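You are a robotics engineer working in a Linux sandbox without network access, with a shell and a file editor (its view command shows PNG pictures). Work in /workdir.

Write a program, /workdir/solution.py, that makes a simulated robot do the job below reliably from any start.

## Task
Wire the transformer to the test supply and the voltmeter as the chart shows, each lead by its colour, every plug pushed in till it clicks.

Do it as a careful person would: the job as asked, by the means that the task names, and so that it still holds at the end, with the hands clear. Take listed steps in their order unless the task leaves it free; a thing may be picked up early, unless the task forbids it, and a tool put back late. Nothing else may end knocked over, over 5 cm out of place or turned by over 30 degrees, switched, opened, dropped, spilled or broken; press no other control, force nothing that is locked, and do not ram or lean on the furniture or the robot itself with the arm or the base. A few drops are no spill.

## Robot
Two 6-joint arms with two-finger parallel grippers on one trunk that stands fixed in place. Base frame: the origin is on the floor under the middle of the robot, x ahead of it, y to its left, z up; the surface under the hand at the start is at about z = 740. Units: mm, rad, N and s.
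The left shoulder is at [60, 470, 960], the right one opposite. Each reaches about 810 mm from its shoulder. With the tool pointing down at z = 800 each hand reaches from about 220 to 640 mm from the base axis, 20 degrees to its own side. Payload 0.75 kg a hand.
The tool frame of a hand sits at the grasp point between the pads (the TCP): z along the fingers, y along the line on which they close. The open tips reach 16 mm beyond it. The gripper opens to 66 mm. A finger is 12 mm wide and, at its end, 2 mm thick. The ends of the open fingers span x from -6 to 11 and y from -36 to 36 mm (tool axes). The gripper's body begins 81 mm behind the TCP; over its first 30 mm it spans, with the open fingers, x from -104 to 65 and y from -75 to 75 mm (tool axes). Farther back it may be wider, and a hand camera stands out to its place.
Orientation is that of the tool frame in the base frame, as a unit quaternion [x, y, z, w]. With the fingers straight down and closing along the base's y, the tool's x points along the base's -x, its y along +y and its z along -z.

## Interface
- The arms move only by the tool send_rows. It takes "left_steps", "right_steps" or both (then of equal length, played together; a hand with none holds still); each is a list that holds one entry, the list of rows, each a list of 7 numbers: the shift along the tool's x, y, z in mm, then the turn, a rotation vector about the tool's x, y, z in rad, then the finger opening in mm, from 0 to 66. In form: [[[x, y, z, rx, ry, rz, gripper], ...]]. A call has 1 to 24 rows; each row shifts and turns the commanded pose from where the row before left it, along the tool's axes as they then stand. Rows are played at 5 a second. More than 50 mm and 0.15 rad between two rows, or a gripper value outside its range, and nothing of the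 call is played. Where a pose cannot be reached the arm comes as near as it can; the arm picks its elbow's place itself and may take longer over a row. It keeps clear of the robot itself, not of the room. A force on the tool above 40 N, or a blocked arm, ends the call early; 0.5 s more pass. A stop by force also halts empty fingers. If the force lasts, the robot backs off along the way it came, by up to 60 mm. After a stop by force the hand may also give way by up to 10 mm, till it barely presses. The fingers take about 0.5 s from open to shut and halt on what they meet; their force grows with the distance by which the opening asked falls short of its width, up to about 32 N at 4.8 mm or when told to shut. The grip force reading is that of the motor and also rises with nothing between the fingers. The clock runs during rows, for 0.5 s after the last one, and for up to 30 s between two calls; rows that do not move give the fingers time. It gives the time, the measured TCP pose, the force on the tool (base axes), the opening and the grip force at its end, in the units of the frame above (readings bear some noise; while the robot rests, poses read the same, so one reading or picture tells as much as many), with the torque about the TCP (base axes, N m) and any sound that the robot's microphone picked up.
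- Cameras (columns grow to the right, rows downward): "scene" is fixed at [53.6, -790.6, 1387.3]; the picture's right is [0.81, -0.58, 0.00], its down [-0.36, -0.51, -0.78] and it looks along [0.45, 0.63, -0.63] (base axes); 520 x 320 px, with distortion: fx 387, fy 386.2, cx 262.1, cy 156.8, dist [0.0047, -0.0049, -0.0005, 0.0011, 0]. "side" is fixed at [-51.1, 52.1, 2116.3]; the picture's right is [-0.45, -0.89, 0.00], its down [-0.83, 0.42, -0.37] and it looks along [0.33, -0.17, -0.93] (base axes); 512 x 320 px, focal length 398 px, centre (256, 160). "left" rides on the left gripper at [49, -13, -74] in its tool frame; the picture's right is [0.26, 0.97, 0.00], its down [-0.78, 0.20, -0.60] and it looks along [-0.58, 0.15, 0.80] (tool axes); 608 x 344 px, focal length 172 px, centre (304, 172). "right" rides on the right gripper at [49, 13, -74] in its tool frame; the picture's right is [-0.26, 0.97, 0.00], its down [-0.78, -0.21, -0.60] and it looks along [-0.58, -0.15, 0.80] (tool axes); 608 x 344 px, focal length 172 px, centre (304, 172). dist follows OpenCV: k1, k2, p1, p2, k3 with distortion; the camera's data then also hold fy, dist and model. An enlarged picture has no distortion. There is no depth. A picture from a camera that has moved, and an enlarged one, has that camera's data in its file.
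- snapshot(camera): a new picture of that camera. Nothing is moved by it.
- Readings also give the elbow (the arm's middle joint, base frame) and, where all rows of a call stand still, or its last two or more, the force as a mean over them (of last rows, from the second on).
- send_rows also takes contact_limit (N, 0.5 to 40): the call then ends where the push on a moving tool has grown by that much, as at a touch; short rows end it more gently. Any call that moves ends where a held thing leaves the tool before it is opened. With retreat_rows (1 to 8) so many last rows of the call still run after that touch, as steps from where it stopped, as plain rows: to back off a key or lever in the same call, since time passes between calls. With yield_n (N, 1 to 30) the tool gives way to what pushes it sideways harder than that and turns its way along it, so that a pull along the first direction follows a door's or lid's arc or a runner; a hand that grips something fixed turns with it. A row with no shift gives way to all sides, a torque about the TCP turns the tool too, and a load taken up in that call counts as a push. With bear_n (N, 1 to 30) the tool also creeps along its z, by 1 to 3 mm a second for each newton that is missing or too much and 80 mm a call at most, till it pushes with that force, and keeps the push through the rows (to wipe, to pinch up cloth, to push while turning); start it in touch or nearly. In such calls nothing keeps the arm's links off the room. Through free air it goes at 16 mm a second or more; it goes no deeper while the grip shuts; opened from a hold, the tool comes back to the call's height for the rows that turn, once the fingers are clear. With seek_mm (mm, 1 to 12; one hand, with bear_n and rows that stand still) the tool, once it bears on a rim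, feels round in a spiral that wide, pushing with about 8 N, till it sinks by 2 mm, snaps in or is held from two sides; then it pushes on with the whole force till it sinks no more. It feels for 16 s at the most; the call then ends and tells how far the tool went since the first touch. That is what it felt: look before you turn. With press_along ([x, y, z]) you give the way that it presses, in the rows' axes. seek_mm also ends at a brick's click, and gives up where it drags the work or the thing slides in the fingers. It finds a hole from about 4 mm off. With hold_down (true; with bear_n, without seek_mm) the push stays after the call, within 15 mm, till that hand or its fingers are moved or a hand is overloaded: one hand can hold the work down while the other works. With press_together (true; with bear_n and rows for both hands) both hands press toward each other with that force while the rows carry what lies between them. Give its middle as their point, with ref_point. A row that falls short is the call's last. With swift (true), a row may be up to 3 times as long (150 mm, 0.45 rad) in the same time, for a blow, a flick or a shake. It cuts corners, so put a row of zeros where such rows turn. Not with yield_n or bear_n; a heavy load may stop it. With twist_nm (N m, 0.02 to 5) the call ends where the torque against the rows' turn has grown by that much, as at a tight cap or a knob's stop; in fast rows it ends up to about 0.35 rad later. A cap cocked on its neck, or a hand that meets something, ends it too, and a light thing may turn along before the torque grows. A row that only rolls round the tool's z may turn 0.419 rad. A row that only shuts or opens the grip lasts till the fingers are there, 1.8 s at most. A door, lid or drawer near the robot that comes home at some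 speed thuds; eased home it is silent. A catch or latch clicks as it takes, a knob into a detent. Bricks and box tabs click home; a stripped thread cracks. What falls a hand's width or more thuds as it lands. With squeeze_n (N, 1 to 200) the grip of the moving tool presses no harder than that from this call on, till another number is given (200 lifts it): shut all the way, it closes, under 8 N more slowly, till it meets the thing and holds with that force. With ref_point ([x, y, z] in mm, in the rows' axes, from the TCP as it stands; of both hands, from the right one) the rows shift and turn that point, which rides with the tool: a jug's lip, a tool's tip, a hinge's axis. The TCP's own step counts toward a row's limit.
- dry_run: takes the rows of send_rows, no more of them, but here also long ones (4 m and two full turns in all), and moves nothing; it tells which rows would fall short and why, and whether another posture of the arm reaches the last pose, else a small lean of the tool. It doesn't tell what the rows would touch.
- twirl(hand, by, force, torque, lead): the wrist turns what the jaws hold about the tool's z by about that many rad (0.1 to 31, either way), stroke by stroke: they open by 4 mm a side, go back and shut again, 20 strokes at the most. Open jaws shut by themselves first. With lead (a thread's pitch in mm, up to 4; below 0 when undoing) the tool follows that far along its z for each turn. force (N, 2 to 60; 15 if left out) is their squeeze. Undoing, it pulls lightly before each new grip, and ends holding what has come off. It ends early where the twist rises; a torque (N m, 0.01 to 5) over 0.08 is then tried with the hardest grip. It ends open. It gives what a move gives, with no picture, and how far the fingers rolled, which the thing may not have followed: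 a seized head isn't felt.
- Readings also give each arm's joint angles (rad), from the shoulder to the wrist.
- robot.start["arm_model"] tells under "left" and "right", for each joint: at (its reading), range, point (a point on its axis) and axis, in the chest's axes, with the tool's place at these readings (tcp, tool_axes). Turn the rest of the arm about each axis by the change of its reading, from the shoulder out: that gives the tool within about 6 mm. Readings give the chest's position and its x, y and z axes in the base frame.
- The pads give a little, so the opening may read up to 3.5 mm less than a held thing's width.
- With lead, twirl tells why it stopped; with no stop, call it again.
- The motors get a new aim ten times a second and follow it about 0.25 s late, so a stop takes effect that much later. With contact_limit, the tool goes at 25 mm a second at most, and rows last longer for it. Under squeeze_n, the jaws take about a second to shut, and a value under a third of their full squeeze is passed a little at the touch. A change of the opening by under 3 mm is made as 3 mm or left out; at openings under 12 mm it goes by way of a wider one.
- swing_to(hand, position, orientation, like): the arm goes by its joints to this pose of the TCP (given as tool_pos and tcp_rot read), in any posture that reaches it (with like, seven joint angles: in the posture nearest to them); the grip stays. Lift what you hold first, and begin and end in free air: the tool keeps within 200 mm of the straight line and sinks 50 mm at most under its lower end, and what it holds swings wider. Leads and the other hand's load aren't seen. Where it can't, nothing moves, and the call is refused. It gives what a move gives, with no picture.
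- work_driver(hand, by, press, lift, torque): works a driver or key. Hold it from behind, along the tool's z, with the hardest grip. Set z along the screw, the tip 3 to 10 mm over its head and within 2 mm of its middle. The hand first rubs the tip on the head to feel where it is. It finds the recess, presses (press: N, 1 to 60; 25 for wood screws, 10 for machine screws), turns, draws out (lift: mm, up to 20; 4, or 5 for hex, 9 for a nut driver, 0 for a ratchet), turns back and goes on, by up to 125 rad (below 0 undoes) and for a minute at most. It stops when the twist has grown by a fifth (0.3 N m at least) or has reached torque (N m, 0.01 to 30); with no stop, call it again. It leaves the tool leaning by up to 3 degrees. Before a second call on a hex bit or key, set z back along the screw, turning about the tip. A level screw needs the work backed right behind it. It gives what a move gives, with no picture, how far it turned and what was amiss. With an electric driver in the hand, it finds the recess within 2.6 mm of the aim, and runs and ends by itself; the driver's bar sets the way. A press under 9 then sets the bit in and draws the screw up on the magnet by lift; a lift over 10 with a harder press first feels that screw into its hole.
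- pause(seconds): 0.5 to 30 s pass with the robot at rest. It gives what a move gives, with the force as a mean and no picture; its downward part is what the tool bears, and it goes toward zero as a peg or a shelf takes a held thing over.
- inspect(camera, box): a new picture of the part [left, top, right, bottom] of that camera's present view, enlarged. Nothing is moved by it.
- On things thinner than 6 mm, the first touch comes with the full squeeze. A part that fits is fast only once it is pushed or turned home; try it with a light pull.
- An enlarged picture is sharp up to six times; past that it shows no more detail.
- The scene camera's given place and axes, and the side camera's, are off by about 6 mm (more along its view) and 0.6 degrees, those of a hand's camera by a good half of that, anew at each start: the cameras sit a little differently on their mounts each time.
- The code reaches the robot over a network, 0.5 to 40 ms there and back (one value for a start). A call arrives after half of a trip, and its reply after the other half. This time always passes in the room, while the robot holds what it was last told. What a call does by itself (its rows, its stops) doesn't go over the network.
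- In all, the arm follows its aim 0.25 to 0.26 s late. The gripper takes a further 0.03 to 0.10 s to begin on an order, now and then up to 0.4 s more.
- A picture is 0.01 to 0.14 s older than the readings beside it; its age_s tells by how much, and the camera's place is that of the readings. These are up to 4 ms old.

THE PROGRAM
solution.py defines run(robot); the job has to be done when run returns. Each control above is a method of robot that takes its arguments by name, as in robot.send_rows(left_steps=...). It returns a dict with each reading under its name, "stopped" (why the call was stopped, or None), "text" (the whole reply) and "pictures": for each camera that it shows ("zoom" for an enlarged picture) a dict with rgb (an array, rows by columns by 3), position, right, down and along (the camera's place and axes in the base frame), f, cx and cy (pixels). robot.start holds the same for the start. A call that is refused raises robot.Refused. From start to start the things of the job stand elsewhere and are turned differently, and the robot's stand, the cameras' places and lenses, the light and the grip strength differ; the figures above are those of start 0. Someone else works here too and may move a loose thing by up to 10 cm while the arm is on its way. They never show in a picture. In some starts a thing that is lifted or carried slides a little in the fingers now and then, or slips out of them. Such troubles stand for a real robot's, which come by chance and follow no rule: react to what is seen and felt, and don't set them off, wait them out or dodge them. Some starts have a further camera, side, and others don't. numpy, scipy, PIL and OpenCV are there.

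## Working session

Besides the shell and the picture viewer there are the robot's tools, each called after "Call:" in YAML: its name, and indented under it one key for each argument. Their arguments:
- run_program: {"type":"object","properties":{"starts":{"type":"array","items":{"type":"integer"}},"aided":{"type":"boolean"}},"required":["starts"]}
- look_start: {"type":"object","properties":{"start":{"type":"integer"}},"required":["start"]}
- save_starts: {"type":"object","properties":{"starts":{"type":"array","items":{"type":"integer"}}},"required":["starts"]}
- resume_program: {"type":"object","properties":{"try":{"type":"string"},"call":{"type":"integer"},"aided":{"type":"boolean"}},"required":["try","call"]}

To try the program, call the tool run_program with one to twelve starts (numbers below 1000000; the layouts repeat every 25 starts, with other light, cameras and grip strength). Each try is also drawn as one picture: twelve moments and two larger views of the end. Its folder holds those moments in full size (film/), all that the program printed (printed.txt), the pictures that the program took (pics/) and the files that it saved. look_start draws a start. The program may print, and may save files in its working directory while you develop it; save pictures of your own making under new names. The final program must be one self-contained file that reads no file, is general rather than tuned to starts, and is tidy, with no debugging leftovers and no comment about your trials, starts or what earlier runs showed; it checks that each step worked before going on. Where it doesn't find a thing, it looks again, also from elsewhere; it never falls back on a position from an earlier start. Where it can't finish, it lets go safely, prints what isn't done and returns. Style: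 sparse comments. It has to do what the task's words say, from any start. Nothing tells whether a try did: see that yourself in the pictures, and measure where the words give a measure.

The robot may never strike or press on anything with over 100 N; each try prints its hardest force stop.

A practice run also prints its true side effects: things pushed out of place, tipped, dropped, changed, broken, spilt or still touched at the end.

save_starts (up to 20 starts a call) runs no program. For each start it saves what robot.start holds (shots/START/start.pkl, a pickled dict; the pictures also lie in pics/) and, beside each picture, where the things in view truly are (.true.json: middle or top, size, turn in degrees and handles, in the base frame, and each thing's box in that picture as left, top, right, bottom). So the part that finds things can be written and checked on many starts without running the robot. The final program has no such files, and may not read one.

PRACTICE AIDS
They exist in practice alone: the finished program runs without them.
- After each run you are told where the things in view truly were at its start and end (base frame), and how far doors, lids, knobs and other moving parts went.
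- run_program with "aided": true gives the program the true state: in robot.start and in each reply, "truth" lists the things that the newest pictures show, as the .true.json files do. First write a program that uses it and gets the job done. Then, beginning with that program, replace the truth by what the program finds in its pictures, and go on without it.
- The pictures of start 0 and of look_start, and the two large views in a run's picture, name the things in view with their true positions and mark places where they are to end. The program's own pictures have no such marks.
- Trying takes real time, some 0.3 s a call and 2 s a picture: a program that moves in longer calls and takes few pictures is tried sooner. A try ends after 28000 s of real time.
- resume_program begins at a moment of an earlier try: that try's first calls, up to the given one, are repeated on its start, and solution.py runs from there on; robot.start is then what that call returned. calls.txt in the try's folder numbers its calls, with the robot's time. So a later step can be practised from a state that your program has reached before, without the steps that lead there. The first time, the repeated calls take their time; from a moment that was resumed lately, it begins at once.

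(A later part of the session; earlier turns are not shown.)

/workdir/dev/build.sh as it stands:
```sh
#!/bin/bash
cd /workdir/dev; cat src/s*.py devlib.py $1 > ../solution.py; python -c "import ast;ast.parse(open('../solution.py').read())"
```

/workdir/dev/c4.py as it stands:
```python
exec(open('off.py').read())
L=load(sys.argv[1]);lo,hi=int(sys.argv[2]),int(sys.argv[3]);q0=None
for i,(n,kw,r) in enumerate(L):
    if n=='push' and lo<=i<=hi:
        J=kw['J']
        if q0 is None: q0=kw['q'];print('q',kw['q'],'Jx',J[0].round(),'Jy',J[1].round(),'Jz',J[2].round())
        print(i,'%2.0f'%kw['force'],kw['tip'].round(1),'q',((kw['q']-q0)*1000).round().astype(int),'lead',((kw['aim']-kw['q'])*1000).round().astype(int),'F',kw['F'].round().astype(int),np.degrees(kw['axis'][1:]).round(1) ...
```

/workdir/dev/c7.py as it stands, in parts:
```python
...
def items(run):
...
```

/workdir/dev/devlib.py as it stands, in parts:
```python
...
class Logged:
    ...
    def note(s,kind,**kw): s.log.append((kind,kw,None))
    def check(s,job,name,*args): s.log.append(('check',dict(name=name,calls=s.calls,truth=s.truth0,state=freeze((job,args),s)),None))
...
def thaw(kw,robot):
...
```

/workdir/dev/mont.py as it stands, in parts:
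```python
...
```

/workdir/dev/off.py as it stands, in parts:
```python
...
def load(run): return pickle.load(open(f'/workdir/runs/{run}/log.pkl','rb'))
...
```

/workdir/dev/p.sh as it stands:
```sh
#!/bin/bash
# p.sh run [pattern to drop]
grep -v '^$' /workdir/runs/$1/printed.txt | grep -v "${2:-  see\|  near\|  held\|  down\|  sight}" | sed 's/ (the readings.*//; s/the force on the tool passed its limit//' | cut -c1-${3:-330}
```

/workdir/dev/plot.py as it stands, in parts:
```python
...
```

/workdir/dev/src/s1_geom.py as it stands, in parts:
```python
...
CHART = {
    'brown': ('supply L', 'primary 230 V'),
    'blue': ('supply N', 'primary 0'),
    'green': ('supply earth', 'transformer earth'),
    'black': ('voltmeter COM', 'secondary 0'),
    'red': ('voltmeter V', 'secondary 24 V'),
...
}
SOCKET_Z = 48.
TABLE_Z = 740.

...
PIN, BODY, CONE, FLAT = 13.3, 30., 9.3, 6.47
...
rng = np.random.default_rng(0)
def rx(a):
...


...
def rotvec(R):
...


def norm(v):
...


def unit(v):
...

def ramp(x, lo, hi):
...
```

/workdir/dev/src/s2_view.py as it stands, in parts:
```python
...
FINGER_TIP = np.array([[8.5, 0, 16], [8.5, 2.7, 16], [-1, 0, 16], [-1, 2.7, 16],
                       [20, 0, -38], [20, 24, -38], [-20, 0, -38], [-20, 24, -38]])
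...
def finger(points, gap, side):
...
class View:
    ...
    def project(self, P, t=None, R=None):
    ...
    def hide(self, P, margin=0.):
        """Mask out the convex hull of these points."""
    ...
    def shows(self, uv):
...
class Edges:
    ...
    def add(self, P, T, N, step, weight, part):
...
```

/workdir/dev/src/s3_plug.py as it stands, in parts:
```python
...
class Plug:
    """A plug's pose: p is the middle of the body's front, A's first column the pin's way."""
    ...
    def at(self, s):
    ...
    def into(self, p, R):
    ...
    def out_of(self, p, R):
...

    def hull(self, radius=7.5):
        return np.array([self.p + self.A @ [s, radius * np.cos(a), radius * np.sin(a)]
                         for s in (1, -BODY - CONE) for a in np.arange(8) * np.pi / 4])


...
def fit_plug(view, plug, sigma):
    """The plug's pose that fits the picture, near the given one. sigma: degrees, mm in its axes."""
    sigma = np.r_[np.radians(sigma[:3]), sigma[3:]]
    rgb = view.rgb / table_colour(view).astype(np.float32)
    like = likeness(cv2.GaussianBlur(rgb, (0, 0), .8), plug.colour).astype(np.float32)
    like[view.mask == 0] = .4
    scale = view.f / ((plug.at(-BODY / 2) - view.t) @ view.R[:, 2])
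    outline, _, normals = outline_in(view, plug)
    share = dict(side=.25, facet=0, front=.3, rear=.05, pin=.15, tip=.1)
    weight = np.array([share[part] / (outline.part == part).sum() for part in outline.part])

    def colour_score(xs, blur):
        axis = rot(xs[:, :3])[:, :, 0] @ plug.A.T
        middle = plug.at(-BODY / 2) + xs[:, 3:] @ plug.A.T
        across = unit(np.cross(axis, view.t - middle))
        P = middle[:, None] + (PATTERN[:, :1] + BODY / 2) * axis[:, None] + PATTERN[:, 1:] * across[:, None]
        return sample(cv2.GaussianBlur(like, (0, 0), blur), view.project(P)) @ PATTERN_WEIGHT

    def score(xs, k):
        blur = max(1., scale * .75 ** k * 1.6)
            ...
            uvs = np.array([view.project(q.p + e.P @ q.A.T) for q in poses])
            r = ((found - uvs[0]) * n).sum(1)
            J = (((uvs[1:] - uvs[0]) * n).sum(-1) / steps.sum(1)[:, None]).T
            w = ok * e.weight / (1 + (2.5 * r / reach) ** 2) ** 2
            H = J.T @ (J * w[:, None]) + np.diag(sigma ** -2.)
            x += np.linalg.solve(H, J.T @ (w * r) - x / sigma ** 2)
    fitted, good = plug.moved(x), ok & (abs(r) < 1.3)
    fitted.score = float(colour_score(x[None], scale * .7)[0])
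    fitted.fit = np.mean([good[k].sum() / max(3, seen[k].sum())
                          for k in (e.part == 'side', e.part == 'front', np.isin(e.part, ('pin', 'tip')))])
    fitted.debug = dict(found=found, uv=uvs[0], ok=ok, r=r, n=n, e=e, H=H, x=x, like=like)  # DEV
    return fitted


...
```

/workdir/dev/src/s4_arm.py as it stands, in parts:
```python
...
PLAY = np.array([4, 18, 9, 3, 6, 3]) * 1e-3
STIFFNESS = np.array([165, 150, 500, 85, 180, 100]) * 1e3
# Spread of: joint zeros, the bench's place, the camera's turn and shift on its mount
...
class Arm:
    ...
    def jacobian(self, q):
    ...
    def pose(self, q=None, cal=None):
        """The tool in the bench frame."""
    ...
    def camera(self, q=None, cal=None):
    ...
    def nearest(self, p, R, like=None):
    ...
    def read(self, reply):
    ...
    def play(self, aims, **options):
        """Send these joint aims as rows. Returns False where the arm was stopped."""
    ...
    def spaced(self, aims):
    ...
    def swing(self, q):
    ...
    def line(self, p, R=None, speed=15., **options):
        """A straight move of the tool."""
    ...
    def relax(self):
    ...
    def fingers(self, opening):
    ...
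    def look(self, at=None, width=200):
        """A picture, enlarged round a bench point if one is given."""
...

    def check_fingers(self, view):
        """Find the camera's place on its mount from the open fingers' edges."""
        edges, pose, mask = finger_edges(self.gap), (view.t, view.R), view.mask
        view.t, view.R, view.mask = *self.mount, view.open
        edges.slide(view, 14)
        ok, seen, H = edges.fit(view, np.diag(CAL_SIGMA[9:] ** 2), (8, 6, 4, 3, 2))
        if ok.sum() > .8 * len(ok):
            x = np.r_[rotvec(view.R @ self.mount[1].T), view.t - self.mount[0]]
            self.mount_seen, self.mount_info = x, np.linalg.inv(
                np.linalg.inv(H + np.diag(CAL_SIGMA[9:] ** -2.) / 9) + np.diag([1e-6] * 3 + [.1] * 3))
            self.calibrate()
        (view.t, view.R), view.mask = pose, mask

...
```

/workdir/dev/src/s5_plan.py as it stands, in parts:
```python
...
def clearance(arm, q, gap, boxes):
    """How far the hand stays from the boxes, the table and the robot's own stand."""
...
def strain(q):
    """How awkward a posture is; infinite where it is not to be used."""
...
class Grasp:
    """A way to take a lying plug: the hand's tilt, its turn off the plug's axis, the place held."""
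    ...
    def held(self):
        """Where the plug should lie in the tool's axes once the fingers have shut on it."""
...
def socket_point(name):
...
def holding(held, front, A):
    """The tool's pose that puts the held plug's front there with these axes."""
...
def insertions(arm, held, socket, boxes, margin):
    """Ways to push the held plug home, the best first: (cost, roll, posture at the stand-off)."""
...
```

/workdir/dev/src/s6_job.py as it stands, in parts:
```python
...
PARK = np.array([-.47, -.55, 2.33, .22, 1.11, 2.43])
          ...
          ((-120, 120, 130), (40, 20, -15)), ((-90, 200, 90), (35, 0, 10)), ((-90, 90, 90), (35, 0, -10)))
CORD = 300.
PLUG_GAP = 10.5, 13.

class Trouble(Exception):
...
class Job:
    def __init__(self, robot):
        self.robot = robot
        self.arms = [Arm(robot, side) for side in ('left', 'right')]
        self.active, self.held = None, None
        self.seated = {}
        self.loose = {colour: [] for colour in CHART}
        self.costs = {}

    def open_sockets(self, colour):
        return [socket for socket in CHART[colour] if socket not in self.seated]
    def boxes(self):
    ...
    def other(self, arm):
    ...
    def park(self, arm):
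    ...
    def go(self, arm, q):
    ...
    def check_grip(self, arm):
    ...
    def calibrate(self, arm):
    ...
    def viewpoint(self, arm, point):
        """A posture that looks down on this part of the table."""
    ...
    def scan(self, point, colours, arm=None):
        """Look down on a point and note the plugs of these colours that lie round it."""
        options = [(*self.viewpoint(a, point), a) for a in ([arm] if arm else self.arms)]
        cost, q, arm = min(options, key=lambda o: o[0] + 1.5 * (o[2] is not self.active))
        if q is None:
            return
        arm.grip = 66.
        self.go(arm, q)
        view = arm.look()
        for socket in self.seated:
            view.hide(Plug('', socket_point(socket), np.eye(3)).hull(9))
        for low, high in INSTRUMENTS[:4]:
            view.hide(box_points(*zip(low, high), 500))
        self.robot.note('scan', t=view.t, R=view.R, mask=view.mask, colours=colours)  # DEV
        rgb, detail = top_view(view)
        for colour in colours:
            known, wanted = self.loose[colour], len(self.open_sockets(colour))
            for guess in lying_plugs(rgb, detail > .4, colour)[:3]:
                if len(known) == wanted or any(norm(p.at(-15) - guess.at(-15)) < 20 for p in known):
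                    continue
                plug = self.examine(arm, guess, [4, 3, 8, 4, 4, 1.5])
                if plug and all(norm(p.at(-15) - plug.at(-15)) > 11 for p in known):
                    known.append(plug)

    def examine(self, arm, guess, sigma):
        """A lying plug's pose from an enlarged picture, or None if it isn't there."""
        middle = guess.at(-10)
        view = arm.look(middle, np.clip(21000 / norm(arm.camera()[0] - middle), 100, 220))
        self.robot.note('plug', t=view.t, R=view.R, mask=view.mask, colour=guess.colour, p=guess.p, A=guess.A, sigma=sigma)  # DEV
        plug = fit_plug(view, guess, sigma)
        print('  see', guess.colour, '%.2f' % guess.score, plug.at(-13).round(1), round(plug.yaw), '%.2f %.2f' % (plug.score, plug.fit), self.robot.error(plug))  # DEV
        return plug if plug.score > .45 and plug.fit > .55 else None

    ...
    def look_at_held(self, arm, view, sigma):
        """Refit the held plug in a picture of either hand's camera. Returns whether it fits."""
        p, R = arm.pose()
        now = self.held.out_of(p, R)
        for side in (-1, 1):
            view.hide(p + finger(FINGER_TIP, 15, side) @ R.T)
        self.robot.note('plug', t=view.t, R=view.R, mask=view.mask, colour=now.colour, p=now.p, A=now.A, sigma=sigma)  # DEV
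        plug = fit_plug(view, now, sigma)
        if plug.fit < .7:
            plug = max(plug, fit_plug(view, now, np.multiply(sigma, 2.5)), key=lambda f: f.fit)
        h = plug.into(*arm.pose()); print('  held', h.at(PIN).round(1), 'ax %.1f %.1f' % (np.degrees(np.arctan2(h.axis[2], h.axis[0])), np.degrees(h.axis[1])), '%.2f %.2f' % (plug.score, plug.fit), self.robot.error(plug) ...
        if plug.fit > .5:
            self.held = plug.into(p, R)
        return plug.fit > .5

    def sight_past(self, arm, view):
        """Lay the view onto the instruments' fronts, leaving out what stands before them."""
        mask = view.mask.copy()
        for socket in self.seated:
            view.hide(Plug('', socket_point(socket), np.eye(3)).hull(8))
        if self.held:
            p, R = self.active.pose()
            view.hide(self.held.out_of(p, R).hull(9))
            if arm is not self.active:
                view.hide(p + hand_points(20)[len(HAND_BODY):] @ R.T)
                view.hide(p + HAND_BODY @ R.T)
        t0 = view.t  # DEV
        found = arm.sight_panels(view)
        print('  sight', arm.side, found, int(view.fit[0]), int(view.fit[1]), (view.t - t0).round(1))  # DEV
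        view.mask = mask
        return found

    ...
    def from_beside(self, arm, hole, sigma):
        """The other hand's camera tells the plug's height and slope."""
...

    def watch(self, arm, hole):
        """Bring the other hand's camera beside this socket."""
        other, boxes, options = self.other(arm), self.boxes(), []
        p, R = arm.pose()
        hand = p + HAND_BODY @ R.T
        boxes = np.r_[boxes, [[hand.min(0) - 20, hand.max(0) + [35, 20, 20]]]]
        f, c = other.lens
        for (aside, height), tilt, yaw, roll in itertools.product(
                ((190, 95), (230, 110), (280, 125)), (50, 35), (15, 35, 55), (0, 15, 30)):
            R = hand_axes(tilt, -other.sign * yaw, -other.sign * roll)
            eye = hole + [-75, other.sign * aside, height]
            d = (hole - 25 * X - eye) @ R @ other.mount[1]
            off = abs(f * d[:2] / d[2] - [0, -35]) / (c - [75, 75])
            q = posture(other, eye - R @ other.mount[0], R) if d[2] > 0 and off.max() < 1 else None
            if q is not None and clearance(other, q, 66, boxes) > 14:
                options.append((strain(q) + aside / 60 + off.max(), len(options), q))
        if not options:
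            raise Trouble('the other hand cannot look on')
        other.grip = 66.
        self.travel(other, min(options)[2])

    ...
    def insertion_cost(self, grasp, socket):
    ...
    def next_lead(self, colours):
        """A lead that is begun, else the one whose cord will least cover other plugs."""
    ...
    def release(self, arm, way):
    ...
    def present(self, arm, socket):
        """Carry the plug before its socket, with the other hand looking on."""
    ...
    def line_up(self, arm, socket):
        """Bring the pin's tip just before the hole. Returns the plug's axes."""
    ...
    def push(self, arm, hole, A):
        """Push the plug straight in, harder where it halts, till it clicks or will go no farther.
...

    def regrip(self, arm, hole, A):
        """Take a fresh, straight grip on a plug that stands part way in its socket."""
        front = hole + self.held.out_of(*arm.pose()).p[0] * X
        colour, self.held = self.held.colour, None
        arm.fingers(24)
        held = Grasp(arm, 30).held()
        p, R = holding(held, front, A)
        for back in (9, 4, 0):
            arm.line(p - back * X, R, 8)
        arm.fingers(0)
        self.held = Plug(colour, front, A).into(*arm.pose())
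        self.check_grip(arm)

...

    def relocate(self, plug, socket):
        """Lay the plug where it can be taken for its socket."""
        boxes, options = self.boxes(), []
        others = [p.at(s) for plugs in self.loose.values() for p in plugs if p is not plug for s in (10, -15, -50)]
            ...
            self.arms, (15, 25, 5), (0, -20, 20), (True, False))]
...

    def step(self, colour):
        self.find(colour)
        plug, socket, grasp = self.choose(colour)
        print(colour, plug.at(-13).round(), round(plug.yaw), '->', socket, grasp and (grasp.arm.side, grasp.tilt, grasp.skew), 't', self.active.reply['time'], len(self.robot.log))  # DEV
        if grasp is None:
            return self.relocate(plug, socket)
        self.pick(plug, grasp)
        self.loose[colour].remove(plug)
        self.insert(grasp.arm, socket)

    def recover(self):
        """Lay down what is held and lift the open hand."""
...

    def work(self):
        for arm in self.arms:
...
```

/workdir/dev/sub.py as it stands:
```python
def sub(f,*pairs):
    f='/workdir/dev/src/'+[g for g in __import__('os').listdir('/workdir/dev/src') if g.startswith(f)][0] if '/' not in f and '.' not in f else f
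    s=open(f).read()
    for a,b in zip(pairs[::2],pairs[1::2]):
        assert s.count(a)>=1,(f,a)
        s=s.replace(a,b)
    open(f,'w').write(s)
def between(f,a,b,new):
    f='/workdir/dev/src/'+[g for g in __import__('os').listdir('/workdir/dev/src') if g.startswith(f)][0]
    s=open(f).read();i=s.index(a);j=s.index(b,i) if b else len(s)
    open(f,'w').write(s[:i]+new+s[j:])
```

```bash
cd /workdir/dev; cat > c12.py <<'E'
exec(open('off.py').read())
L=load(sys.argv[1]);last=-9;out=[]
for i,(n,kw,_) in enumerate(L):
    if n=='push':
        if i-last>3: out.append([]);out[-1].append('Jx %s'%kw['J'][0].round())
        last=i;ld=(kw['aim']-kw['q'])*1000
        if kw['tip'][0]>3: out[-1].append('%.1f:%.0f(%.0f)'%(kw['tip'][0],(ld[0]-4*np.sign(kw['J'][0,0]))*160/kw['J'][0,0],kw['force']))
for o in out: print(' '.join(o))
E
python c12.py 013_start3;python c12.py 018_start3
```

```text
Jx [ 399. -113. -236.  100.  -77.   -0.] 3.4:6(7) 3.7:7(7) 5.9:8(10) 8.4:9(10) 8.9:9(10) 9.6:12(13) 11.2:13(15) 11.4:13(15) 11.9:16(18)
Jx [ 164. -149. -364.   68.  -39.    0.] 4.0:8(6) 5.1:6(6) 6.6:10(7) 7.0:10(7) 8.4:9(10) 9.4:12(10) 10.0:14(11) 11.4:15(14) 12.8:16(14)
Jx [ 326. -120. -265.   99.  -50.   -0.] 3.7:10(10) 5.4:11(12) 6.8:12(12) 8.2:13(13) 9.3:13(13) 9.8:15(14) 10.6:17(16) 12.5:18(18)
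Jx [ 240. -136. -321.   75.  -43.    0.] 3.0:4(4) 3.5:6(5) 3.6:9(7) 4.1:11(10) 6.1:12(13) 8.0:13(13) 9.0:14(13) 10.9:15(14) 12.8:15(14)
Jx [ 203. -146. -352.   67. -101.    0.] 3.3:6(6) 5.2:7(8) 5.6:7(8) 6.6:10(11) 6.9:11(12) 8.0:14(15) 8.3:15(16) 8.4:19(19) 9.6:22(22) 9.9:22(23) 10.4:26(26) 11.5:27(28) 13.0:27(29)
Jx [ 362. -112. -238.  109.  -45.    1.] 3.4:8(8) 5.4:8(9) 5.9:9(9) 7.0:11(11) 7.3:12(12) 7.6:15(15) 8.0:18(18) 9.4:20(21) 10.9:19(21) 12.7:19(21)
Jx [-331. -119. -258. -103.  -44.    0.] 3.2:0(0) 4.1:1(0) 6.4:1(1) 7.1:3(1) 8.2:5(3) 9.1:6(4) 10.6:7(6) 11.5:8(6) 13.1:9(7)
Jx [-490. -106. -194.  -76.  -30.    0.] 3.2:4(3) 4.0:6(5) 7.1:7(7) 7.5:8(7) 8.0:11(10) 8.0:14(12) 8.8:16(15) 9.3:18(17) 9.3:21(20) 9.4:25(23) 9.3:28(26) 9.4:31(29) 9.4:34(32) 9.4:37(35) 9.6:40(38) 9.6:-1(41)
Jx [-491. -109. -196.  -79.  -45.   -0.] 14.0:0(0) 14.1:3(3) 14.1:6(6) 14.2:9(9) 14.2:12(12) 14.3:15(15)
Jx [-491. -109. -198.  -80.  -48.   -1.] 13.5:1(0) 14.0:4(3) 14.1:6(6) 14.2:9(9) 14.0:12(12) 14.1:15(15) 14.2:18(18) 14.2:21(21) 14.3:24(24)
Jx [-490. -106. -194.  -76.  -30.    0.] 3.1:4(3) 3.9:4(4) 5.3:6(4) 6.8:5(4) 6.8:5(4) 7.0:6(6) 7.6:12(7) 7.9:8(8) 7.8:5(10) 7.9:11(11) 8.7:17(13) 9.0:13(13) 8.8:10(14) 8.9:16(16) 9.1:22(17) 9.3:18(19) 9.4:15(20) 9.5:21(22) 10.5:28(23) 10.9:24(24)
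```

```bash
cd /workdir/dev; cat > exp8.py <<'E'
def main(r):
    j,(a,hole,A)=thaw(pickle.load(open('/workdir/dev/ck.pkl','rb')),r)
    for k in range(14):
        d=j.held.out_of(*a.pose()).at(PIN)[0]
        if d>6: break
        a.line(*holding(j.held,hole+(d+2-PIN)*X,A),8)
    a.relax();q0=a.q.copy()
    for k in range(150):
        a.play(a.spaced([q0+a.sag+rng.uniform(-1,1,6)*[.012,.014,.012,.025,.025,.03]]))
        a.play([a.aim]*4)
        r.note('rand',q=a.q,aim=a.aim,w=np.r_[a.force,np.array(a.reply['right_moment'])*1000],J=a.jacobian(a.q),tip=j.held.out_of(*a.pose()).at(PIN)-hole)
E
./build.sh exp8.py
```

```text
(no output)
```

Call:
resume_program:
  try: "013_start3"
  call: 436
  aided: true

```text
start 3: the program ran to its end; ended at 714 s after 315 calls; force stops 0; side effects: tw black lead b is still touched; picture: runs/019_start3/film.png
truly, at the start (base frame, mm): brown lead middle [275.0, 200.0, 743.0]; brown plug middle [382.0, 232.0, 746.0], turned -92.0 degrees; brown plug middle [380.0, 160.0, 746.0], turned -92.0 degrees; blue lead middle [285.0, 336.0, 743.0]; blue plug middle [397.0, 344.0, 746.0], turned -105.0 degrees; blue plug middle [379.0, 274.0, 746.0], turned -105.0 degrees; green lead middle [332.0, 55.0, 743.0]; green plug middle [443.0, 72.0, 746.0], turned -100.0 degrees; green plug middle [431.0, 2.0, 746.0], turned -100.0 degrees; black lead middle [362.0, -200.0, 743.0]; black plug middle [472.0, -178.0, 746.0], turned -97.0 degrees; black plug middle [462.0, -249.0, 746.0], turned -97.0 degrees; red lead middle [315.0, -75.0, 743.0]; red plug middle [423.0, -48.0, 746.0], turned -95.0 degrees; red plug middle [418.0, -120.0, 746.0], turned -95.0 degrees; rewound transformer middle [587.0, 50.0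, 792.0], turned -90.0 degrees
truly, at the end (base frame, mm): brown lead middle [422.0, 187.0, 761.0]; brown plug middle [507.0, 303.0, 788.0], turned -89.0 degrees; brown plug middle [506.0, 70.0, 788.0], turned -91.0 degrees; blue lead middle [418.0, 187.0, 781.0]; blue plug middle [507.0, 106.0, 788.0], turned -91.0 degrees; blue plug middle [507.0, 265.0, 788.0], turned -89.0 degrees; green lead middle [416.0, 189.0, 767.0]; green plug middle [507.0, 142.0, 788.0], turned -91.0 degrees; green plug middle [507.0, 227.0, 788.0], turned -89.0 degrees; black lead middle [421.0, -55.0, 773.0]; black plug middle [507.0, -135.0, 788.0], turned -91.0 degrees; black plug middle [501.0, 25.0, 788.0], turned -91.0 degrees; red lead middle [315.0, -75.0, 743.0]; red plug middle [423.0, -48.0, 746.0], turned -95.0 degrees; red plug middle [418.0, -120.0, 746.0], turned -95.0 degrees; rewound transformer middle [587.0, 50.0, 792.0], turned -90.0 degrees
```

```bash
cd /workdir/dev; cat > c13.py <<'E'
exec(open('off.py').read())
L=load('019_start3');D=[kw for n,kw,_ in L if n=='rand']
ld=np.array([d['aim']-d['q'] for d in D])*1000;w=np.array([d['w'] for d in D]);q=np.array([d['q'] for d in D])*1000
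tau=np.array([-d['J'].T@d['w']/1000 for d in D])
A=np.c_[ld,np.ones(len(ld))]
for name,y in(('tau',tau),('w',w*[1,1,1,.001,.001,.001])):
    c=np.linalg.lstsq(A,y,rcond=None)[0];print(name);print((c[:6].T*1000).round());print(c[6],'res',np.std(y-A@c,0))
print('lead sd',ld.std(0),'q sd',q.std(0));print(np.array([d['tip'] for d in D])[::15].T)
dq=np.diff(q,axis=0)
for k in range(6):
    s=np.argsort(ld[1:,k]);print(k,[(int(ld[1:,k][p].mean()),round(dq[p,k].mean(),1)) for p in np.array_split(s,8)])
E
python c13.py | sed 's/np.float64//g'
```

```text
tau
[[161.  18. -37.   1. -12.   8.]
 [-27. 147. 167.  13.   3. -67.]
 [-36. -10. 237.  77.  93. -62.]
 [ 14.   6.  13.  22.  -0.  11.]
 [-31. -38. 113.  36.  73. -22.]
 [ -3.   0.  -3.  14.  -2.  15.]]
[ 0.36  3.86  0.74  0.19 -0.33 -0.01] res [0.61 1.06 1.9  0.11 0.88 0.06]
w
[[ 125. -283.  380.  240.  255.  -47.]
 [-233. -359.  533.  262.  291. -107.]
 [ -26.  340.   83.  -55. -128.  -77.]
 [   7.   -1.    1.  -18.   25.   -3.]
 [  -3.   -8.   -4.   -4.   -2.   -7.]
 [  -1.   -4.   -4.    5.   13.   14.]]
[-4.51 -5.87  7.65  0.04 -0.21 -0.08] res [3.87 5.64 1.09 0.21 0.1  0.14]
lead sd [6.91 7.7  6.63 8.96 9.03 9.36] q sd [ 2.04  2.11  4.7  14.14  8.81 17.25]
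[[ 6.39  5.84  4.24  4.43  4.79  4.59  4.06  5.6   5.31  6.11]
 [ 0.46  0.84  1.68  1.55  3.28  1.86  1.53  1.61  1.61  1.41]
 [ 1.24  0.22 -1.5  -0.53 -1.67 -1.4  -0.96  0.1   0.64  0.55]]
0 [(-12, (-0.2)), (-9, (-1.2)), (-6, (-0.0)), (-2, (-0.2)), (0, (-0.1)), (2, (0.5)), (4, (1.5)), (8, (-0.2))]
1 [(-34, (-0.3)), (-29, (0.0)), (-25, (0.2)), (-22, (-0.1)), (-19, (0.1)), (-16, (0.1)), (-13, (0.2)), (-10, (0.0))]
2 [(-19, (-0.1)), (-14, (-1.4)), (-11, (-2.1)), (-9, (0.0)), (-7, (-0.3)), (-5, (1.4)), (-2, (1.0)), (1, (1.3))]
3 [(-10, (5.2)), (-4, (4.3)), (-1, (-5.2)), (2, (4.1)), (5, (-0.2)), (9, (-1.3)), (12, (-6.7)), (17, (0.8))]
4 [(-14, (-6.8)), (-8, (-6.1)), (-4, (-3.6)), (0, (1.4)), (2, (-0.1)), (4, (2.6)), (7, (5.3)), (15, (8.2))]
5 [(-19, (-4.2)), (-12, (5.3)), (-9, (2.1)), (-5, (-0.2)), (-2, (-2.7)), (1, (0.3)), (4, (2.0)), (10, (-3.6))]
```

```bash
cd /workdir/dev; python - <<'E'
from sub import *
between('s6',"        trim, joints, force, last = np.zeros(6)","            played = arm.play(","""        trim, joints, force, last = np.zeros(6), np.ones(6), 0., None
        weight = np.array([1, 1, 1, 10, 100, 150])
        arm.clicked, dip, asked = False, 0., 0.
        for k in range(70):
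            p, R = arm.pose()
            now = self.held.out_of(p, R)
            tip = now.at(PIN) - hole
            inside = tip[0] > 2.5
            halt = 0 if last is None else ramp(tip[0] - last, 1., .2)
            force, last = force + 1.5 * halt, tip[0]
            if arm.clicked or force > (36 if inside else 14) or tip[0] > PIN + 5 or norm(arm.force) > 38:
                break
            if tip[0] > 7.5 or norm(arm.force) > 30:
                joints[2] = 0
            guide = now.at(-20 if inside else PIN)
            J = arm.jacobian(arm.q)
            J[:3] += np.cross(J[3:].T, guide - p).T
            M = J * weight[:, None] * joints
            solve = np.linalg.solve(M.T @ M + 30 * np.eye(6), M.T * weight)
            error = np.r_[hole + .3 * Z - guide, rotvec(A @ now.A.T)] * [0, not inside, 1, joints[2], 1, 1]
            trim = (trim + .25 * error) * [0, not inside, 0, joints[2], 1, 1]
            step = solve @ (error + [1.2, 0, 0, 0, 0, 0])
            step[1] -= halt * solve[1, 0]
            load = force * X + inside * halt * 4 * np.sin(k * np.pi / 2) * Y
            aim = (arm.q + arm.sag + step + PLAY * np.clip(step / 8e-4, -1, 1) + np.clip(solve @ trim, -.012, .012)
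                   + load @ J[:3] / STIFFNESS)
            if k:
                moved = arm.q[1] - shoulder
                dip += np.clip(asked - moved, -.005, .005) + .002 * np.clip(asked / 8e-4, -1, 1) * (abs(moved) < 3e-4)
            aim[1] += dip
            asked, shoulder = step[1], arm.q[1]
""")
E
./build.sh exp9.py 2>/dev/null; cat > exp9.py <<'E'
def main(r):
    j,(a,hole,A)=thaw(pickle.load(open('/workdir/dev/ck.pkl','rb')),r)
    j.push(a,hole,A)
E
./build.sh exp9.py; sed -i "s/print(i,'%2.0f'/print('%2.0f'/; s/'q',((kw/((kw/; s/'lead',((kw/((kw/; s/,np.degrees(kw\['axis'\]\[1:\]).round(1)//" c4.py
```

```text
(no output)
```

Call:
resume_program:
  try: "013_start3"
  call: 436
  aided: true

```text
start 3: the program ran to its end; ended at 417 s after 24 calls; force stops 0; side effects: tw black lead b is still touched; picture: runs/020_start3/film.png
truly, at the start (base frame, mm): brown lead middle [275.0, 200.0, 743.0]; brown plug middle [382.0, 232.0, 746.0], turned -92.0 degrees; brown plug middle [380.0, 160.0, 746.0], turned -92.0 degrees; blue lead middle [285.0, 336.0, 743.0]; blue plug middle [397.0, 344.0, 746.0], turned -105.0 degrees; blue plug middle [379.0, 274.0, 746.0], turned -105.0 degrees; green lead middle [332.0, 55.0, 743.0]; green plug middle [443.0, 72.0, 746.0], turned -100.0 degrees; green plug middle [431.0, 2.0, 746.0], turned -100.0 degrees; black lead middle [362.0, -200.0, 743.0]; black plug middle [472.0, -178.0, 746.0], turned -97.0 degrees; black plug middle [462.0, -249.0, 746.0], turned -97.0 degrees; red lead middle [315.0, -75.0, 743.0]; red plug middle [423.0, -48.0, 746.0], turned -95.0 degrees; red plug middle [418.0, -120.0, 746.0], turned -95.0 degrees; rewound transformer middle [587.0, 50.0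, 792.0], turned -90.0 degrees
truly, at the end (base frame, mm): brown lead middle [422.0, 187.0, 761.0]; brown plug middle [507.0, 303.0, 788.0], turned -89.0 degrees; brown plug middle [506.0, 70.0, 788.0], turned -91.0 degrees; blue lead middle [419.0, 188.0, 781.0]; blue plug middle [507.0, 106.0, 788.0], turned -91.0 degrees; blue plug middle [507.0, 265.0, 788.0], turned -89.0 degrees; green lead middle [416.0, 189.0, 767.0]; green plug middle [507.0, 142.0, 788.0], turned -91.0 degrees; green plug middle [507.0, 227.0, 788.0], turned -89.0 degrees; black lead middle [424.0, -54.0, 774.0]; black plug middle [507.0, -135.0, 788.0], turned -91.0 degrees; black plug middle [506.0, 24.0, 788.0], turned -91.0 degrees; red lead middle [315.0, -75.0, 743.0]; red plug middle [423.0, -48.0, 746.0], turned -95.0 degrees; red plug middle [418.0, -120.0, 746.0], turned -95.0 degrees; rewound transformer middle [587.0, 50.0, 792.0], turned -90.0 degrees
```

```bash
cd /workdir/dev; python c4.py 020_start3 0 200 | tr -s ' '; ./p.sh 020_start3 zz 60
```

```text
q [ 0.92 0.88 1.23 -0.46 0.45 -1.8 ] Jx [-490. -106. -194. -76. -30. 0.] Jy [ 461. -140. -256. 11. -197. -30.] Jz [ 0. -669. -401. -60. -112. -13.]
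 0 [-0.8 -0.5 -0.3] [0 0 0 0 0 0] [ -3 -4 -16 -5 -7 4] F [-11 -14 6] E[-2.3 0.2 0.9] y-0 p-0/0
 0 [0.6 0.4 0.7] [ 0 2 -1 -13 -5 -1] [ -5 -4 -21 4 -5 -8] F [-11 -13 5] E[-1.9 0.9 0.6] y0 p0/0
 0 [1. 1.2 0.6] [ -2 3 -3 -5 -11 -6] [ -6 -4 -23 9 3 -10] F [-13 -16 5] E[-2.5 0.6 0.5] y0 p0/0
 1 [1.5 1.1 1. ] [ -3 4 -12 14 1 -19] [ -9 -29 -15 -6 -1 -1] F [-14 -15 -2] E[-2. 0.7 0.1] y-0 p-0/1
 2 [2.3 1.1 1.3] [ -2 6 -13 -3 2 -15] [-13 -16 -5 3 -6 -8] F [-9 -9 4] E[-2.2 0.5 1.2] y0 p0/1
 2 [3.1 1.5 1.1] [ -3 9 -19 8 3 -17] [-14 -12 -15 2 -9 -10] F [-22 -22 7] E[-2.4 1.1 1.1] y1 p-0/1
 3 [3.1 1.6 1. ] [ -3 9 -20 7 3 -17] [-16 -9 -12 8 -15 -12] F [-21 -21 8] E[-2.4 1.2 1. ] y1 p0/1
 4 [5.1 1.5 0.3] [ -8 13 -24 21 -1 -34] [-27 -9 -7 -7 -7 3] F [-18 -14 8] E[-2.4 1. 0.3] y1 p-0/0
 4 [5.6 1.6 0.3] [ -9 14 -27 23 -1 -30] [-19 -13 -11 0 -13 -6] F [-17 -14 6] E[-1.9 1.2 0.4] y1 p-0/0
 5 [6.1 1.8 0.5] [-10 15 -28 28 -3 -32] [-15 -16 -14 -4 -13 -10] F [-12 -8 4] E[-1.4 0.5 0.6] y1 p-0/0
 6 [7.3 1.9 0.4] [-11 17 -29 21 -8 -27] [-24 -15 -13 -3 -9 -18] F [-10 -3 4] E[-2.2 0.6 0.4] y1 p-0/0
 6 [7.4 2. 0.2] [-13 17 -29 33 -9 -44] [-25 -14 -14 -3 -14 -7] F [-18 -14 7] E[-2.1 1.4 0.2] y1 p-0/-1
 8 [7.8 2.1 0. ] [-14 17 -30 39 -12 -40] [-28 -28 -14 -13 -11 -6] F [-11 -1 1] E[-1.7 0.8 0.2] y1 p-0/0
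 9 [7.8 1.8 0.3] [-14 16 -27 35 -14 -37] [-23 -23 -20 -11 -14 -16] F [-10 -1 3] E[-1.7 0.4 0.4] y1 p-0/0
11 [8.1 1.9 0.3] [-15 16 -25 31 -19 -36] [-37 -18 -18 -9 -9 -17] F [-19 -10 4] E[-1.4 0.5 0.3] y1 p-0/0
12 [8.3 1.9 0.1] [-16 16 -26 42 -19 -57] [-49 -22 -14 -17 -12 3] F [-16 0 4] E[-2.2 1.3 0.1] y0 p-0/-1
13 [8.7 2.2 0. ] [-16 17 -23 32 -27 -41] [-45 -29 -20 -14 -5 -6] F [-10 6 0] E[-1.8 0.6 -0. ] y1 p0/-1
14 [ 8.7 2.2 -0.1] [-16 17 -21 27 -31 -27] [-42 -42 -20 1 -13 -26] F [-5 10 -2] E[-1.8 0.8 -0.1] y1 p0/-1
16 [ 8.9 2.5 -0.5] [-19 17 -21 47 -36 -50] [-52 -53 -18 -20 -11 -4] F [-7 17 -6] E[-1.6 0.9 -0.4] y1 p-0/-1
17 [ 9.1 2.5 -0.4] [-19 16 -19 44 -39 -46] [-67 -53 -18 -24 -6 -2] F [-19 3 -6] E[-1.4 1. -0.4] y1 p-0/-1
19 [ 9.9 2.3 -0.5] [-21 16 -16 41 -48 -39] [-60 -59 -22 -15 -5 -11] F [-5 18 -8] E[-1.6 0.8 -0.5] y1 p-0/-1
19 [10.6 2.2 -0.1] [-23 16 -15 49 -52 -53] [-59 -61 -21 -18 -11 -2] F [-13 7 -9] E[-1.9 1.6 -0.1] y0 p0/-1
20 [12. 1.8 0.5] [-25 16 -15 46 -57 -42] [-63 -47 -19 -12 -11 -10] F [-16 7 -5] E[-1.5 1.4 0.5] y1 p0/0
  push True [-15.7   6.8  -4.7] 48 0:-0.8,-0.5,-0.3,19 0:0.6
```

```bash
cd /workdir/dev; python - <<'E'
from sub import *
sub('s4','[165, 150, 500, 85, 180, 100]','[160, 150, 260, 85, 180, 100]')
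sub('s6',"error + [1.2, 0, 0, 0, 0, 0])\n            step[1] -= halt * solve[1, 0]","error + [1.2 - .5 * halt, 0, 0, 0, 0, 0])\n            step[1] -= .5 * halt * solve[1, 0]")
E
./build.sh exp9.py
```

```text
(no output)
```

Call:
resume_program:
  try: "013_start3"
  call: 436
  aided: true

```text
start 3: the program ran to its end; ended at 414 s after 22 calls; force stops 0; side effects: tw black lead b is still touched; picture: runs/021_start3/film.png
truly, at the start (base frame, mm): brown lead middle [275.0, 200.0, 743.0]; brown plug middle [382.0, 232.0, 746.0], turned -92.0 degrees; brown plug middle [380.0, 160.0, 746.0], turned -92.0 degrees; blue lead middle [285.0, 336.0, 743.0]; blue plug middle [397.0, 344.0, 746.0], turned -105.0 degrees; blue plug middle [379.0, 274.0, 746.0], turned -105.0 degrees; green lead middle [332.0, 55.0, 743.0]; green plug middle [443.0, 72.0, 746.0], turned -100.0 degrees; green plug middle [431.0, 2.0, 746.0], turned -100.0 degrees; black lead middle [362.0, -200.0, 743.0]; black plug middle [472.0, -178.0, 746.0], turned -97.0 degrees; black plug middle [462.0, -249.0, 746.0], turned -97.0 degrees; red lead middle [315.0, -75.0, 743.0]; red plug middle [423.0, -48.0, 746.0], turned -95.0 degrees; red plug middle [418.0, -120.0, 746.0], turned -95.0 degrees; rewound transformer middle [587.0, 50.0, 792.0], turned -90.0 degrees
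truly, at the end (base frame, mm): brown lead middle [422.0, 187.0, 761.0]; brown plug middle [507.0, 303.0, 788.0], turned -89.0 degrees; brown plug middle [506.0, 70.0, 788.0], turned -91.0 degrees; blue lead middle [419.0, 188.0, 781.0]; blue plug middle [507.0, 106.0, 788.0], turned -91.0 degrees; blue plug middle [507.0, 265.0, 788.0], turned -89.0 degrees; green lead middle [416.0, 189.0, 767.0]; green plug middle [507.0, 142.0, 788.0], turned -91.0 degrees; green plug middle [507.0, 227.0, 788.0], turned -89.0 degrees; black lead middle [424.0, -54.0, 774.0]; black plug middle [507.0, -135.0, 788.0], turned -91.0 degrees; black plug middle [507.0, 24.0, 788.0], turned -90.0 degrees; red lead middle [315.0, -75.0, 743.0]; red plug middle [423.0, -48.0, 746.0], turned -95.0 degrees; red plug middle [418.0, -120.0, 746.0], turned -95.0 degrees; rewound transformer middle [587.0, 50.0, 792.0], turned -90.0 degrees
```

```bash
cd /workdir/dev; python c4.py 021_start3 0 200 | tr -s ' ' | tail -n +8; ./p.sh 021_start3 zz 60
```

```text
 5 [3.6 1. 1.3] [ -4 8 -17 2 1 -15] [-20 -11 -16 1 -1 -7] F [-20 -19 5] E[-1.9 0.6 1.2] y-0 p0/1
 5 [6.5 1. 1. ] [ -9 15 -32 19 7 -27] [-17 -12 -17 -4 -5 -8] F [-20 -21 6] E[-2. 0.7 1.1] y1 p-0/1
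 5 [6.8 1.4 0.8] [-11 16 -35 37 8 -45] [-20 -12 -12 -10 -16 -4] F [-17 -14 6] E[-1.7 1. 1. ] y1 p-0/1
 6 [7. 1.4 0.8] [-10 17 -36 26 7 -25] [-11 -15 -19 -7 -14 -20] F [-10 -6 5] E[-2.5 0.2 1. ] y0 p-0/1
 8 [7.4 1.5 0.8] [ -9 18 -37 20 8 -28] [-29 -13 -16 -1 -13 -25] F [-14 -6 6] E[-2.1 1.2 0.8] y1 p-0/1
 9 [7.8 1.6 0.6] [-12 18 -37 34 5 -56] [-39 -9 -16 -12 -7 -2] F [-24 -14 8] E[-1.7 1. 0.6] y0 p0/0
10 [7.9 1.6 0.5] [-12 19 -37 32 3 -44] [-36 -10 -19 -14 -10 -9] F [-19 -9 7] E[-1.6 1.2 0.6] y1 p-0/0
11 [8. 1.7 0.5] [-12 19 -38 32 4 -42] [-29 -15 -23 -14 -17 -17] F [-24 -19 6] E[-1.5 1.3 0.5] y1 p-0/0
13 [9. 1.9 0.8] [-13 20 -39 27 1 -51] [-44 -14 -20 -13 -10 -9] F [-22 -10 7] E[-1.5 1.3 0.6] y0 p0/0
13 [9.1 2. 0.4] [-15 21 -40 38 1 -58] [-46 -12 -20 -10 -16 -5] F [-23 -10 7] E[-1.4 1.4 0.4] y1 p0/0
14 [9.2 2.2 0.4] [-15 21 -40 39 -2 -54] [-49 -20 -23 -20 -10 -3] F [-23 -7 3] E[-1.3 0.6 0.4] y1 p-0/0
16 [9.3 2.3 0.3] [-15 21 -39 38 -6 -41] [-43 -22 -28 -19 -13 -14] F [-20 -9 4] E[-2.2 1. 0.4] y1 p-0/0
17 [9.5 2.3 0.3] [-15 22 -40 36 -5 -42] [-59 -19 -24 -17 -14 -20] F [-23 -5 4] E[-2. 1. 0.3] y1 p-0/0
19 [11.1 2.1 0.6] [-18 23 -40 36 -9 -60] [-72 -23 -22 -16 -5 -4] F [-24 -2 4] E[-1.4 1.4 0.5] y0 p0/0
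19 [12. 1.9 0.4] [-22 24 -42 55 -13 -68] [-62 -14 -24 -23 -14 0] F [-33 -17 6] E[-1.5 1.4 0.4] y1 p-0/0
  push True [-33.  -17.2   5.5] 44 0:-0.8,-0.5,-0.3,19 0:0.6
```

```bash
cd /workdir/dev; python - <<'E'
from sub import *
sub('s3',"""    fitted.fit = np.mean([good[k].sum() / max(3, seen[k].sum())
                          for k in (e.part == 'side', e.part == 'front', np.isin(e.part, ('pin', 'tip')))])
""","""    groups = (('side',), ('front',), ('pin', 'tip')) if seen[e.part == 'front'].any() else (('side',), ('rear',))
    fitted.fit = np.mean([good[k].sum() / max(3, seen[k].sum()) for k in (np.isin(e.part, g) for g in groups)])
""",
"    share = dict(side=.25, facet=0, front=.3, rear=.05, pin=.15, tip=.1)\n",
"    share = dict(side=.25, facet=0, front=.3, rear=.05, pin=.15, tip=.1)\n    if not view.shows(view.project(plug.at(np.array([0., 6.])))).any():\n        share['rear'] = .3\n",
"""    def hull(self, radius=7.5):
        return np.array([self.p + self.A @ [s, radius * np.cos(a), radius * np.sin(a)]
                         for s in (1, -BODY - CONE) for a in np.arange(8) * np.pi / 4])
""","""    def hull(self, radius=7.5, ends=(1, -BODY - CONE)):
        return np.array([self.p + self.A @ [s, radius * np.cos(a), radius * np.sin(a)]
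                         for s in ends for a in np.arange(8) * np.pi / 4])

    def plausible(self):
        return self.score > .45 and self.fit > .55 or self.score > .72 and self.fit > .35
""")
sub('s6',"return plug if plug.score > .45 and plug.fit > .55 else None","return plug if plug.plausible() else None",
"""        if plug.fit > .5:
            self.held = plug.into(p, R)
        return plug.fit > .5
""","""        fits = plug.fit > .5 or plug.plausible()
        if fits:
            self.held = plug.into(p, R)
        return fits
""",
"        self.costs = {}\n\n    def open_sockets","        self.doubtful = set()\n        self.costs = {}\n\n    def open_sockets",
"""            if q is not None and clearance(other, q, 66, boxes) > 14:
                options.append((strain(q) + aside / 60 + off.max(), len(options), q))
""","""            if q is not None and clearance(other, q, 66, boxes) > 14:
                hidden = other.hidden(q, hole - np.outer((0, 20, 40, 60), X))
                options.append((strain(q) + aside / 60 + off.max() + .6 * hidden, len(options), q))
""",
"""    def watch(self, arm, hole):""","""    def standing(self, arm, view, socket, colour):
        \"\"\"How far a plug stands off the panel at this socket, or None if there is none.\"\"\"
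        hole, mask = socket_point(socket), view.mask.copy()
        guess = Plug(colour, hole - 3 * X, np.eye(3))
        view.hide(guess.hull(11, (PIN + 2, -9)))
        self.robot.note('plug', t=view.t, R=view.R, mask=view.mask.copy(), colour=colour, p=guess.p, A=guess.A, sigma=[1, 2, 2, 4, 1, .7])  # DEV
        plug = fit_plug(view, guess, [1, 2, 2, 4, 1, .7])
        view.mask = mask
        print('  stand', socket, (plug.p - hole).round(1), '%.2f %.2f' % (plug.score, plug.fit), self.robot.error(plug), len(self.robot.log))  # DEV
        return -plug.p[0] if plug.score > .35 and plug.fit > .3 else None

    def survey(self, sockets, arms=None):
        \"\"\"Look down on neighbouring sockets. Returns how far each one's plug stands off.\"\"\"
        middle, gaps = np.mean([socket_point(s) for s in sockets], 0), dict.fromkeys(sockets)
        options = [(*self.viewpoint(arm, middle - [25, 0, 0]), arm) for arm in arms or self.arms]
        for _, q, arm in sorted(options, key=lambda o: o[0] + 1.5 * (o[2] is not self.active)):
            if q is not None and None in gaps.values():
                arm.grip = 66.
                self.go(arm, q)
                view = arm.look(middle - 18 * X, 170)
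                self.sight_past(arm, view, sockets)
                for socket in sockets:
                    if gaps[socket] is None:
                        gaps[socket] = self.standing(arm, view, socket, WANTED[socket])
        return gaps

    def watch(self, arm, hole):""",
"    def sight_past(self, arm, view):","    def sight_past(self, arm, view, sockets=()):",
"""        for socket in self.seated:
            view.hide(Plug('', socket_point(socket), np.eye(3)).hull(8))""","""        for socket in (*self.seated, *sockets):
            view.hide(Plug('', socket_point(socket), np.eye(3)).hull(8))""",
"""            if tip[0] > 7.5 or norm(arm.force) > 30:
                joints[2] = 0
""","""            if tip[0] > 7.5 or norm(arm.force) > 29:
                joints[2] = 0
                ease = np.clip(ease + (.003 if norm(arm.force) > 29 else -.0005), .003, .02)
""",
"            aim[1] += dip\n","            aim[1:3] += dip, ease\n",
"arm.clicked, dip, asked = False, 0., 0.","arm.clicked, dip, ease, asked = False, 0., 0., 0.",
"force > (36 if inside else 14) or tip[0] > PIN + 5 or norm(arm.force) > 38:","force > (36 if inside else 14) or tip[0] > PIN + 4:",
)
between('s6',"    def regrip(self","    def relocate(self",'''    def seat(self, arm, socket):
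        self.seated[socket], self.costs = self.held.colour, {}
        self.doubtful.discard(socket)
        self.release(arm, np.array([-25, 0, 45]))

    def insert(self, arm, socket):
        hole = socket_point(socket)
        self.trace = []  # DEV
        self.present(arm, socket)
        for _ in range(3):
            self.robot.check(self, 'insert', arm, socket)  # DEV
            A = self.line_up(arm, socket)
            self.doubtful.add(socket)
            if self.push(arm, hole, A):
                return self.seat(arm, socket)
            depth = self.held.out_of(*arm.pose()).at(PIN)[0]
            seen = self.from_beside(arm, hole, [1, 10, .5, 2, .2, 2])
            now = self.held.out_of(*arm.pose())
            if depth > 4 and seen and norm(now.at(-now.p[0]) - hole) < 2.5:
                self.release(arm, np.array([-25, 0, 45]))
                break
            arm.line(arm.pose()[0] - (25 + depth) * X, speed=8)
            self.check_grip(arm)
        raise Trouble(f'the plug did not click into {socket}')

    def press_home(self, socket, gap):
        """Take a fresh grip on a plug that stands part way in its socket, and push it in."""
        hole, colour = socket_point(socket), WANTED[socket]
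        grasps = [Grasp(arm, tilt) for arm in self.arms for tilt in (30, 25, 35)]
        grasp = min(grasps, key=lambda g: self.insertion_cost(g, socket) + .04 * abs(g.tilt - 30))
        arm, held = grasp.arm, grasp.held()
        ways = insertions(arm, held, socket, self.boxes(), 1)
        if not ways:
            raise Trouble(f'{socket} is out of reach')
        A = rx(ways[0][1])
        p, R = holding(held, hole - gap * X, A)
        back = unit(R[:, 2] + .3 * X)
        q = arm.nearest(p - 45 * back, R, ways[0][2])
        arm.grip = 50.
        self.go(arm, q)
        view = arm.look(hole - 18 * X, 260)
        self.sight_past(arm, view, [socket])
        gap = self.standing(arm, view, socket, colour)
        if gap is None:
            raise Trouble(f'no plug is to be seen in {socket}')
        p, R = holding(held, hole - gap * X, A)
        arm.grip = 22.
        for away in (25, 10, 3, 0):
            arm.line(p - away * back, R, 10)
        arm.fingers(0)
        if not PLUG_GAP[0] < arm.gap < PLUG_GAP[1] + 1:
            raise Trouble(f'the fingers shut to {arm.gap:.1f} mm, not on the {colour} plug')
        self.held = Plug(colour, hole - gap * X - .5 * Z, A).into(*arm.pose())
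        if self.push(arm, hole, A):
            return self.seat(arm, socket)
        self.release(arm, np.array([-25, 0, 45]))
        raise Trouble(f'the plug did not click into {socket}')

''')
sub('s6',"""    def step(self, colour):
""","""    def step(self, colour):
        self.robot.check(self, 'step', colour); self.trace = []  # DEV
        for socket in self.doubtful.intersection(CHART[colour]):
            gap = self.survey([socket])[socket]
            if gap is not None:
                return self.press_home(socket, gap)
            self.doubtful.discard(socket)
""")
between('s6',"    def work(self):",None,'''    def verify(self):
        """Look at every seated plug, and reopen the sockets whose plug has come out."""
        for group in GROUPS:
            sockets = [socket for socket in group if socket in self.seated]
            for socket, gap in self.survey(sockets).items() if sockets else ():
                if gap is None or gap > 3:
                    print('REOPEN', socket, gap)  # DEV
                    del self.seated[socket]
                    self.doubtful.add(socket)

    def prepare(self):
        for arm in self.arms:
            arm.swing(PARK * [arm.sign, 1, 1, arm.sign, 1, arm.sign])
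        for arm in self.arms[::-1]:
            self.calibrate(arm)
            for y in (90, 280):
                self.scan((-100, arm.sign * y), list(CHART), arm)

    def wire(self):
        while True:
            colours = [c for c in CHART if self.open_sockets(c) and self.tries[c] < TRIES]
            if not colours:
                return
            colour = self.next_lead(colours)
            self.tries[colour] += 1
            try:
                self.step(colour)
            except (Trouble, self.robot.Refused) as trouble:
                print('TROUBLE', trouble, len(self.robot.log))  # DEV
                self.recover()

    def work(self):
        self.prepare()
        self.finish()

    def finish(self):
        for _ in range(3):
            self.wire()
            seated = len(self.seated)
            self.verify()
            if len(self.seated) == seated:
                break
        for arm in self.arms:
            self.park(arm)
        print('seated', len(self.seated), 'time', self.arms[0].reply['time'], self.arms[1].reply['time'])  # DEV
''')
sub('s6',"        self.doubtful = set()\n","        self.doubtful = set()\n        self.tries = dict.fromkeys(CHART, 0)\n","CORD = 300.\n","TRIES = 9\n")
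sub('s1',"SOCKET_Z = 48.\n","""WANTED = {socket: colour for colour, sockets in CHART.items() for socket in sockets}
GROUPS = (('voltmeter V', 'voltmeter COM'), ('secondary 24 V', 'secondary 0'),
          ('primary 230 V', 'primary 0', 'transformer earth'), ('supply earth', 'supply N', 'supply L'))
SOCKET_Z = 48.
""")
sub('s4',"    def check_fingers(self, view):","""    def hidden(self, q, points):
        \"\"\"How many of these bench points the open fingers would hide from the camera.\"\"\"
        p, R = self.pose(q)
        t, C = self.mount

        def pixels(P):
            d = (P - t) @ C
            return (d[:, :2] / np.maximum(d[:, 2:], 1)).astype(np.float32)

        hulls = [cv2.convexHull(pixels(finger(FINGER_TIP, 66, side))) for side in (-1, 1)]
        return sum(cv2.pointPolygonTest(hull, tuple(map(float, uv)), True) > -.05
                   for hull in hulls for uv in pixels((points - p) @ R))

    def check_fingers(self, view):""")
E
./build.sh
```

```text
(no output)
```

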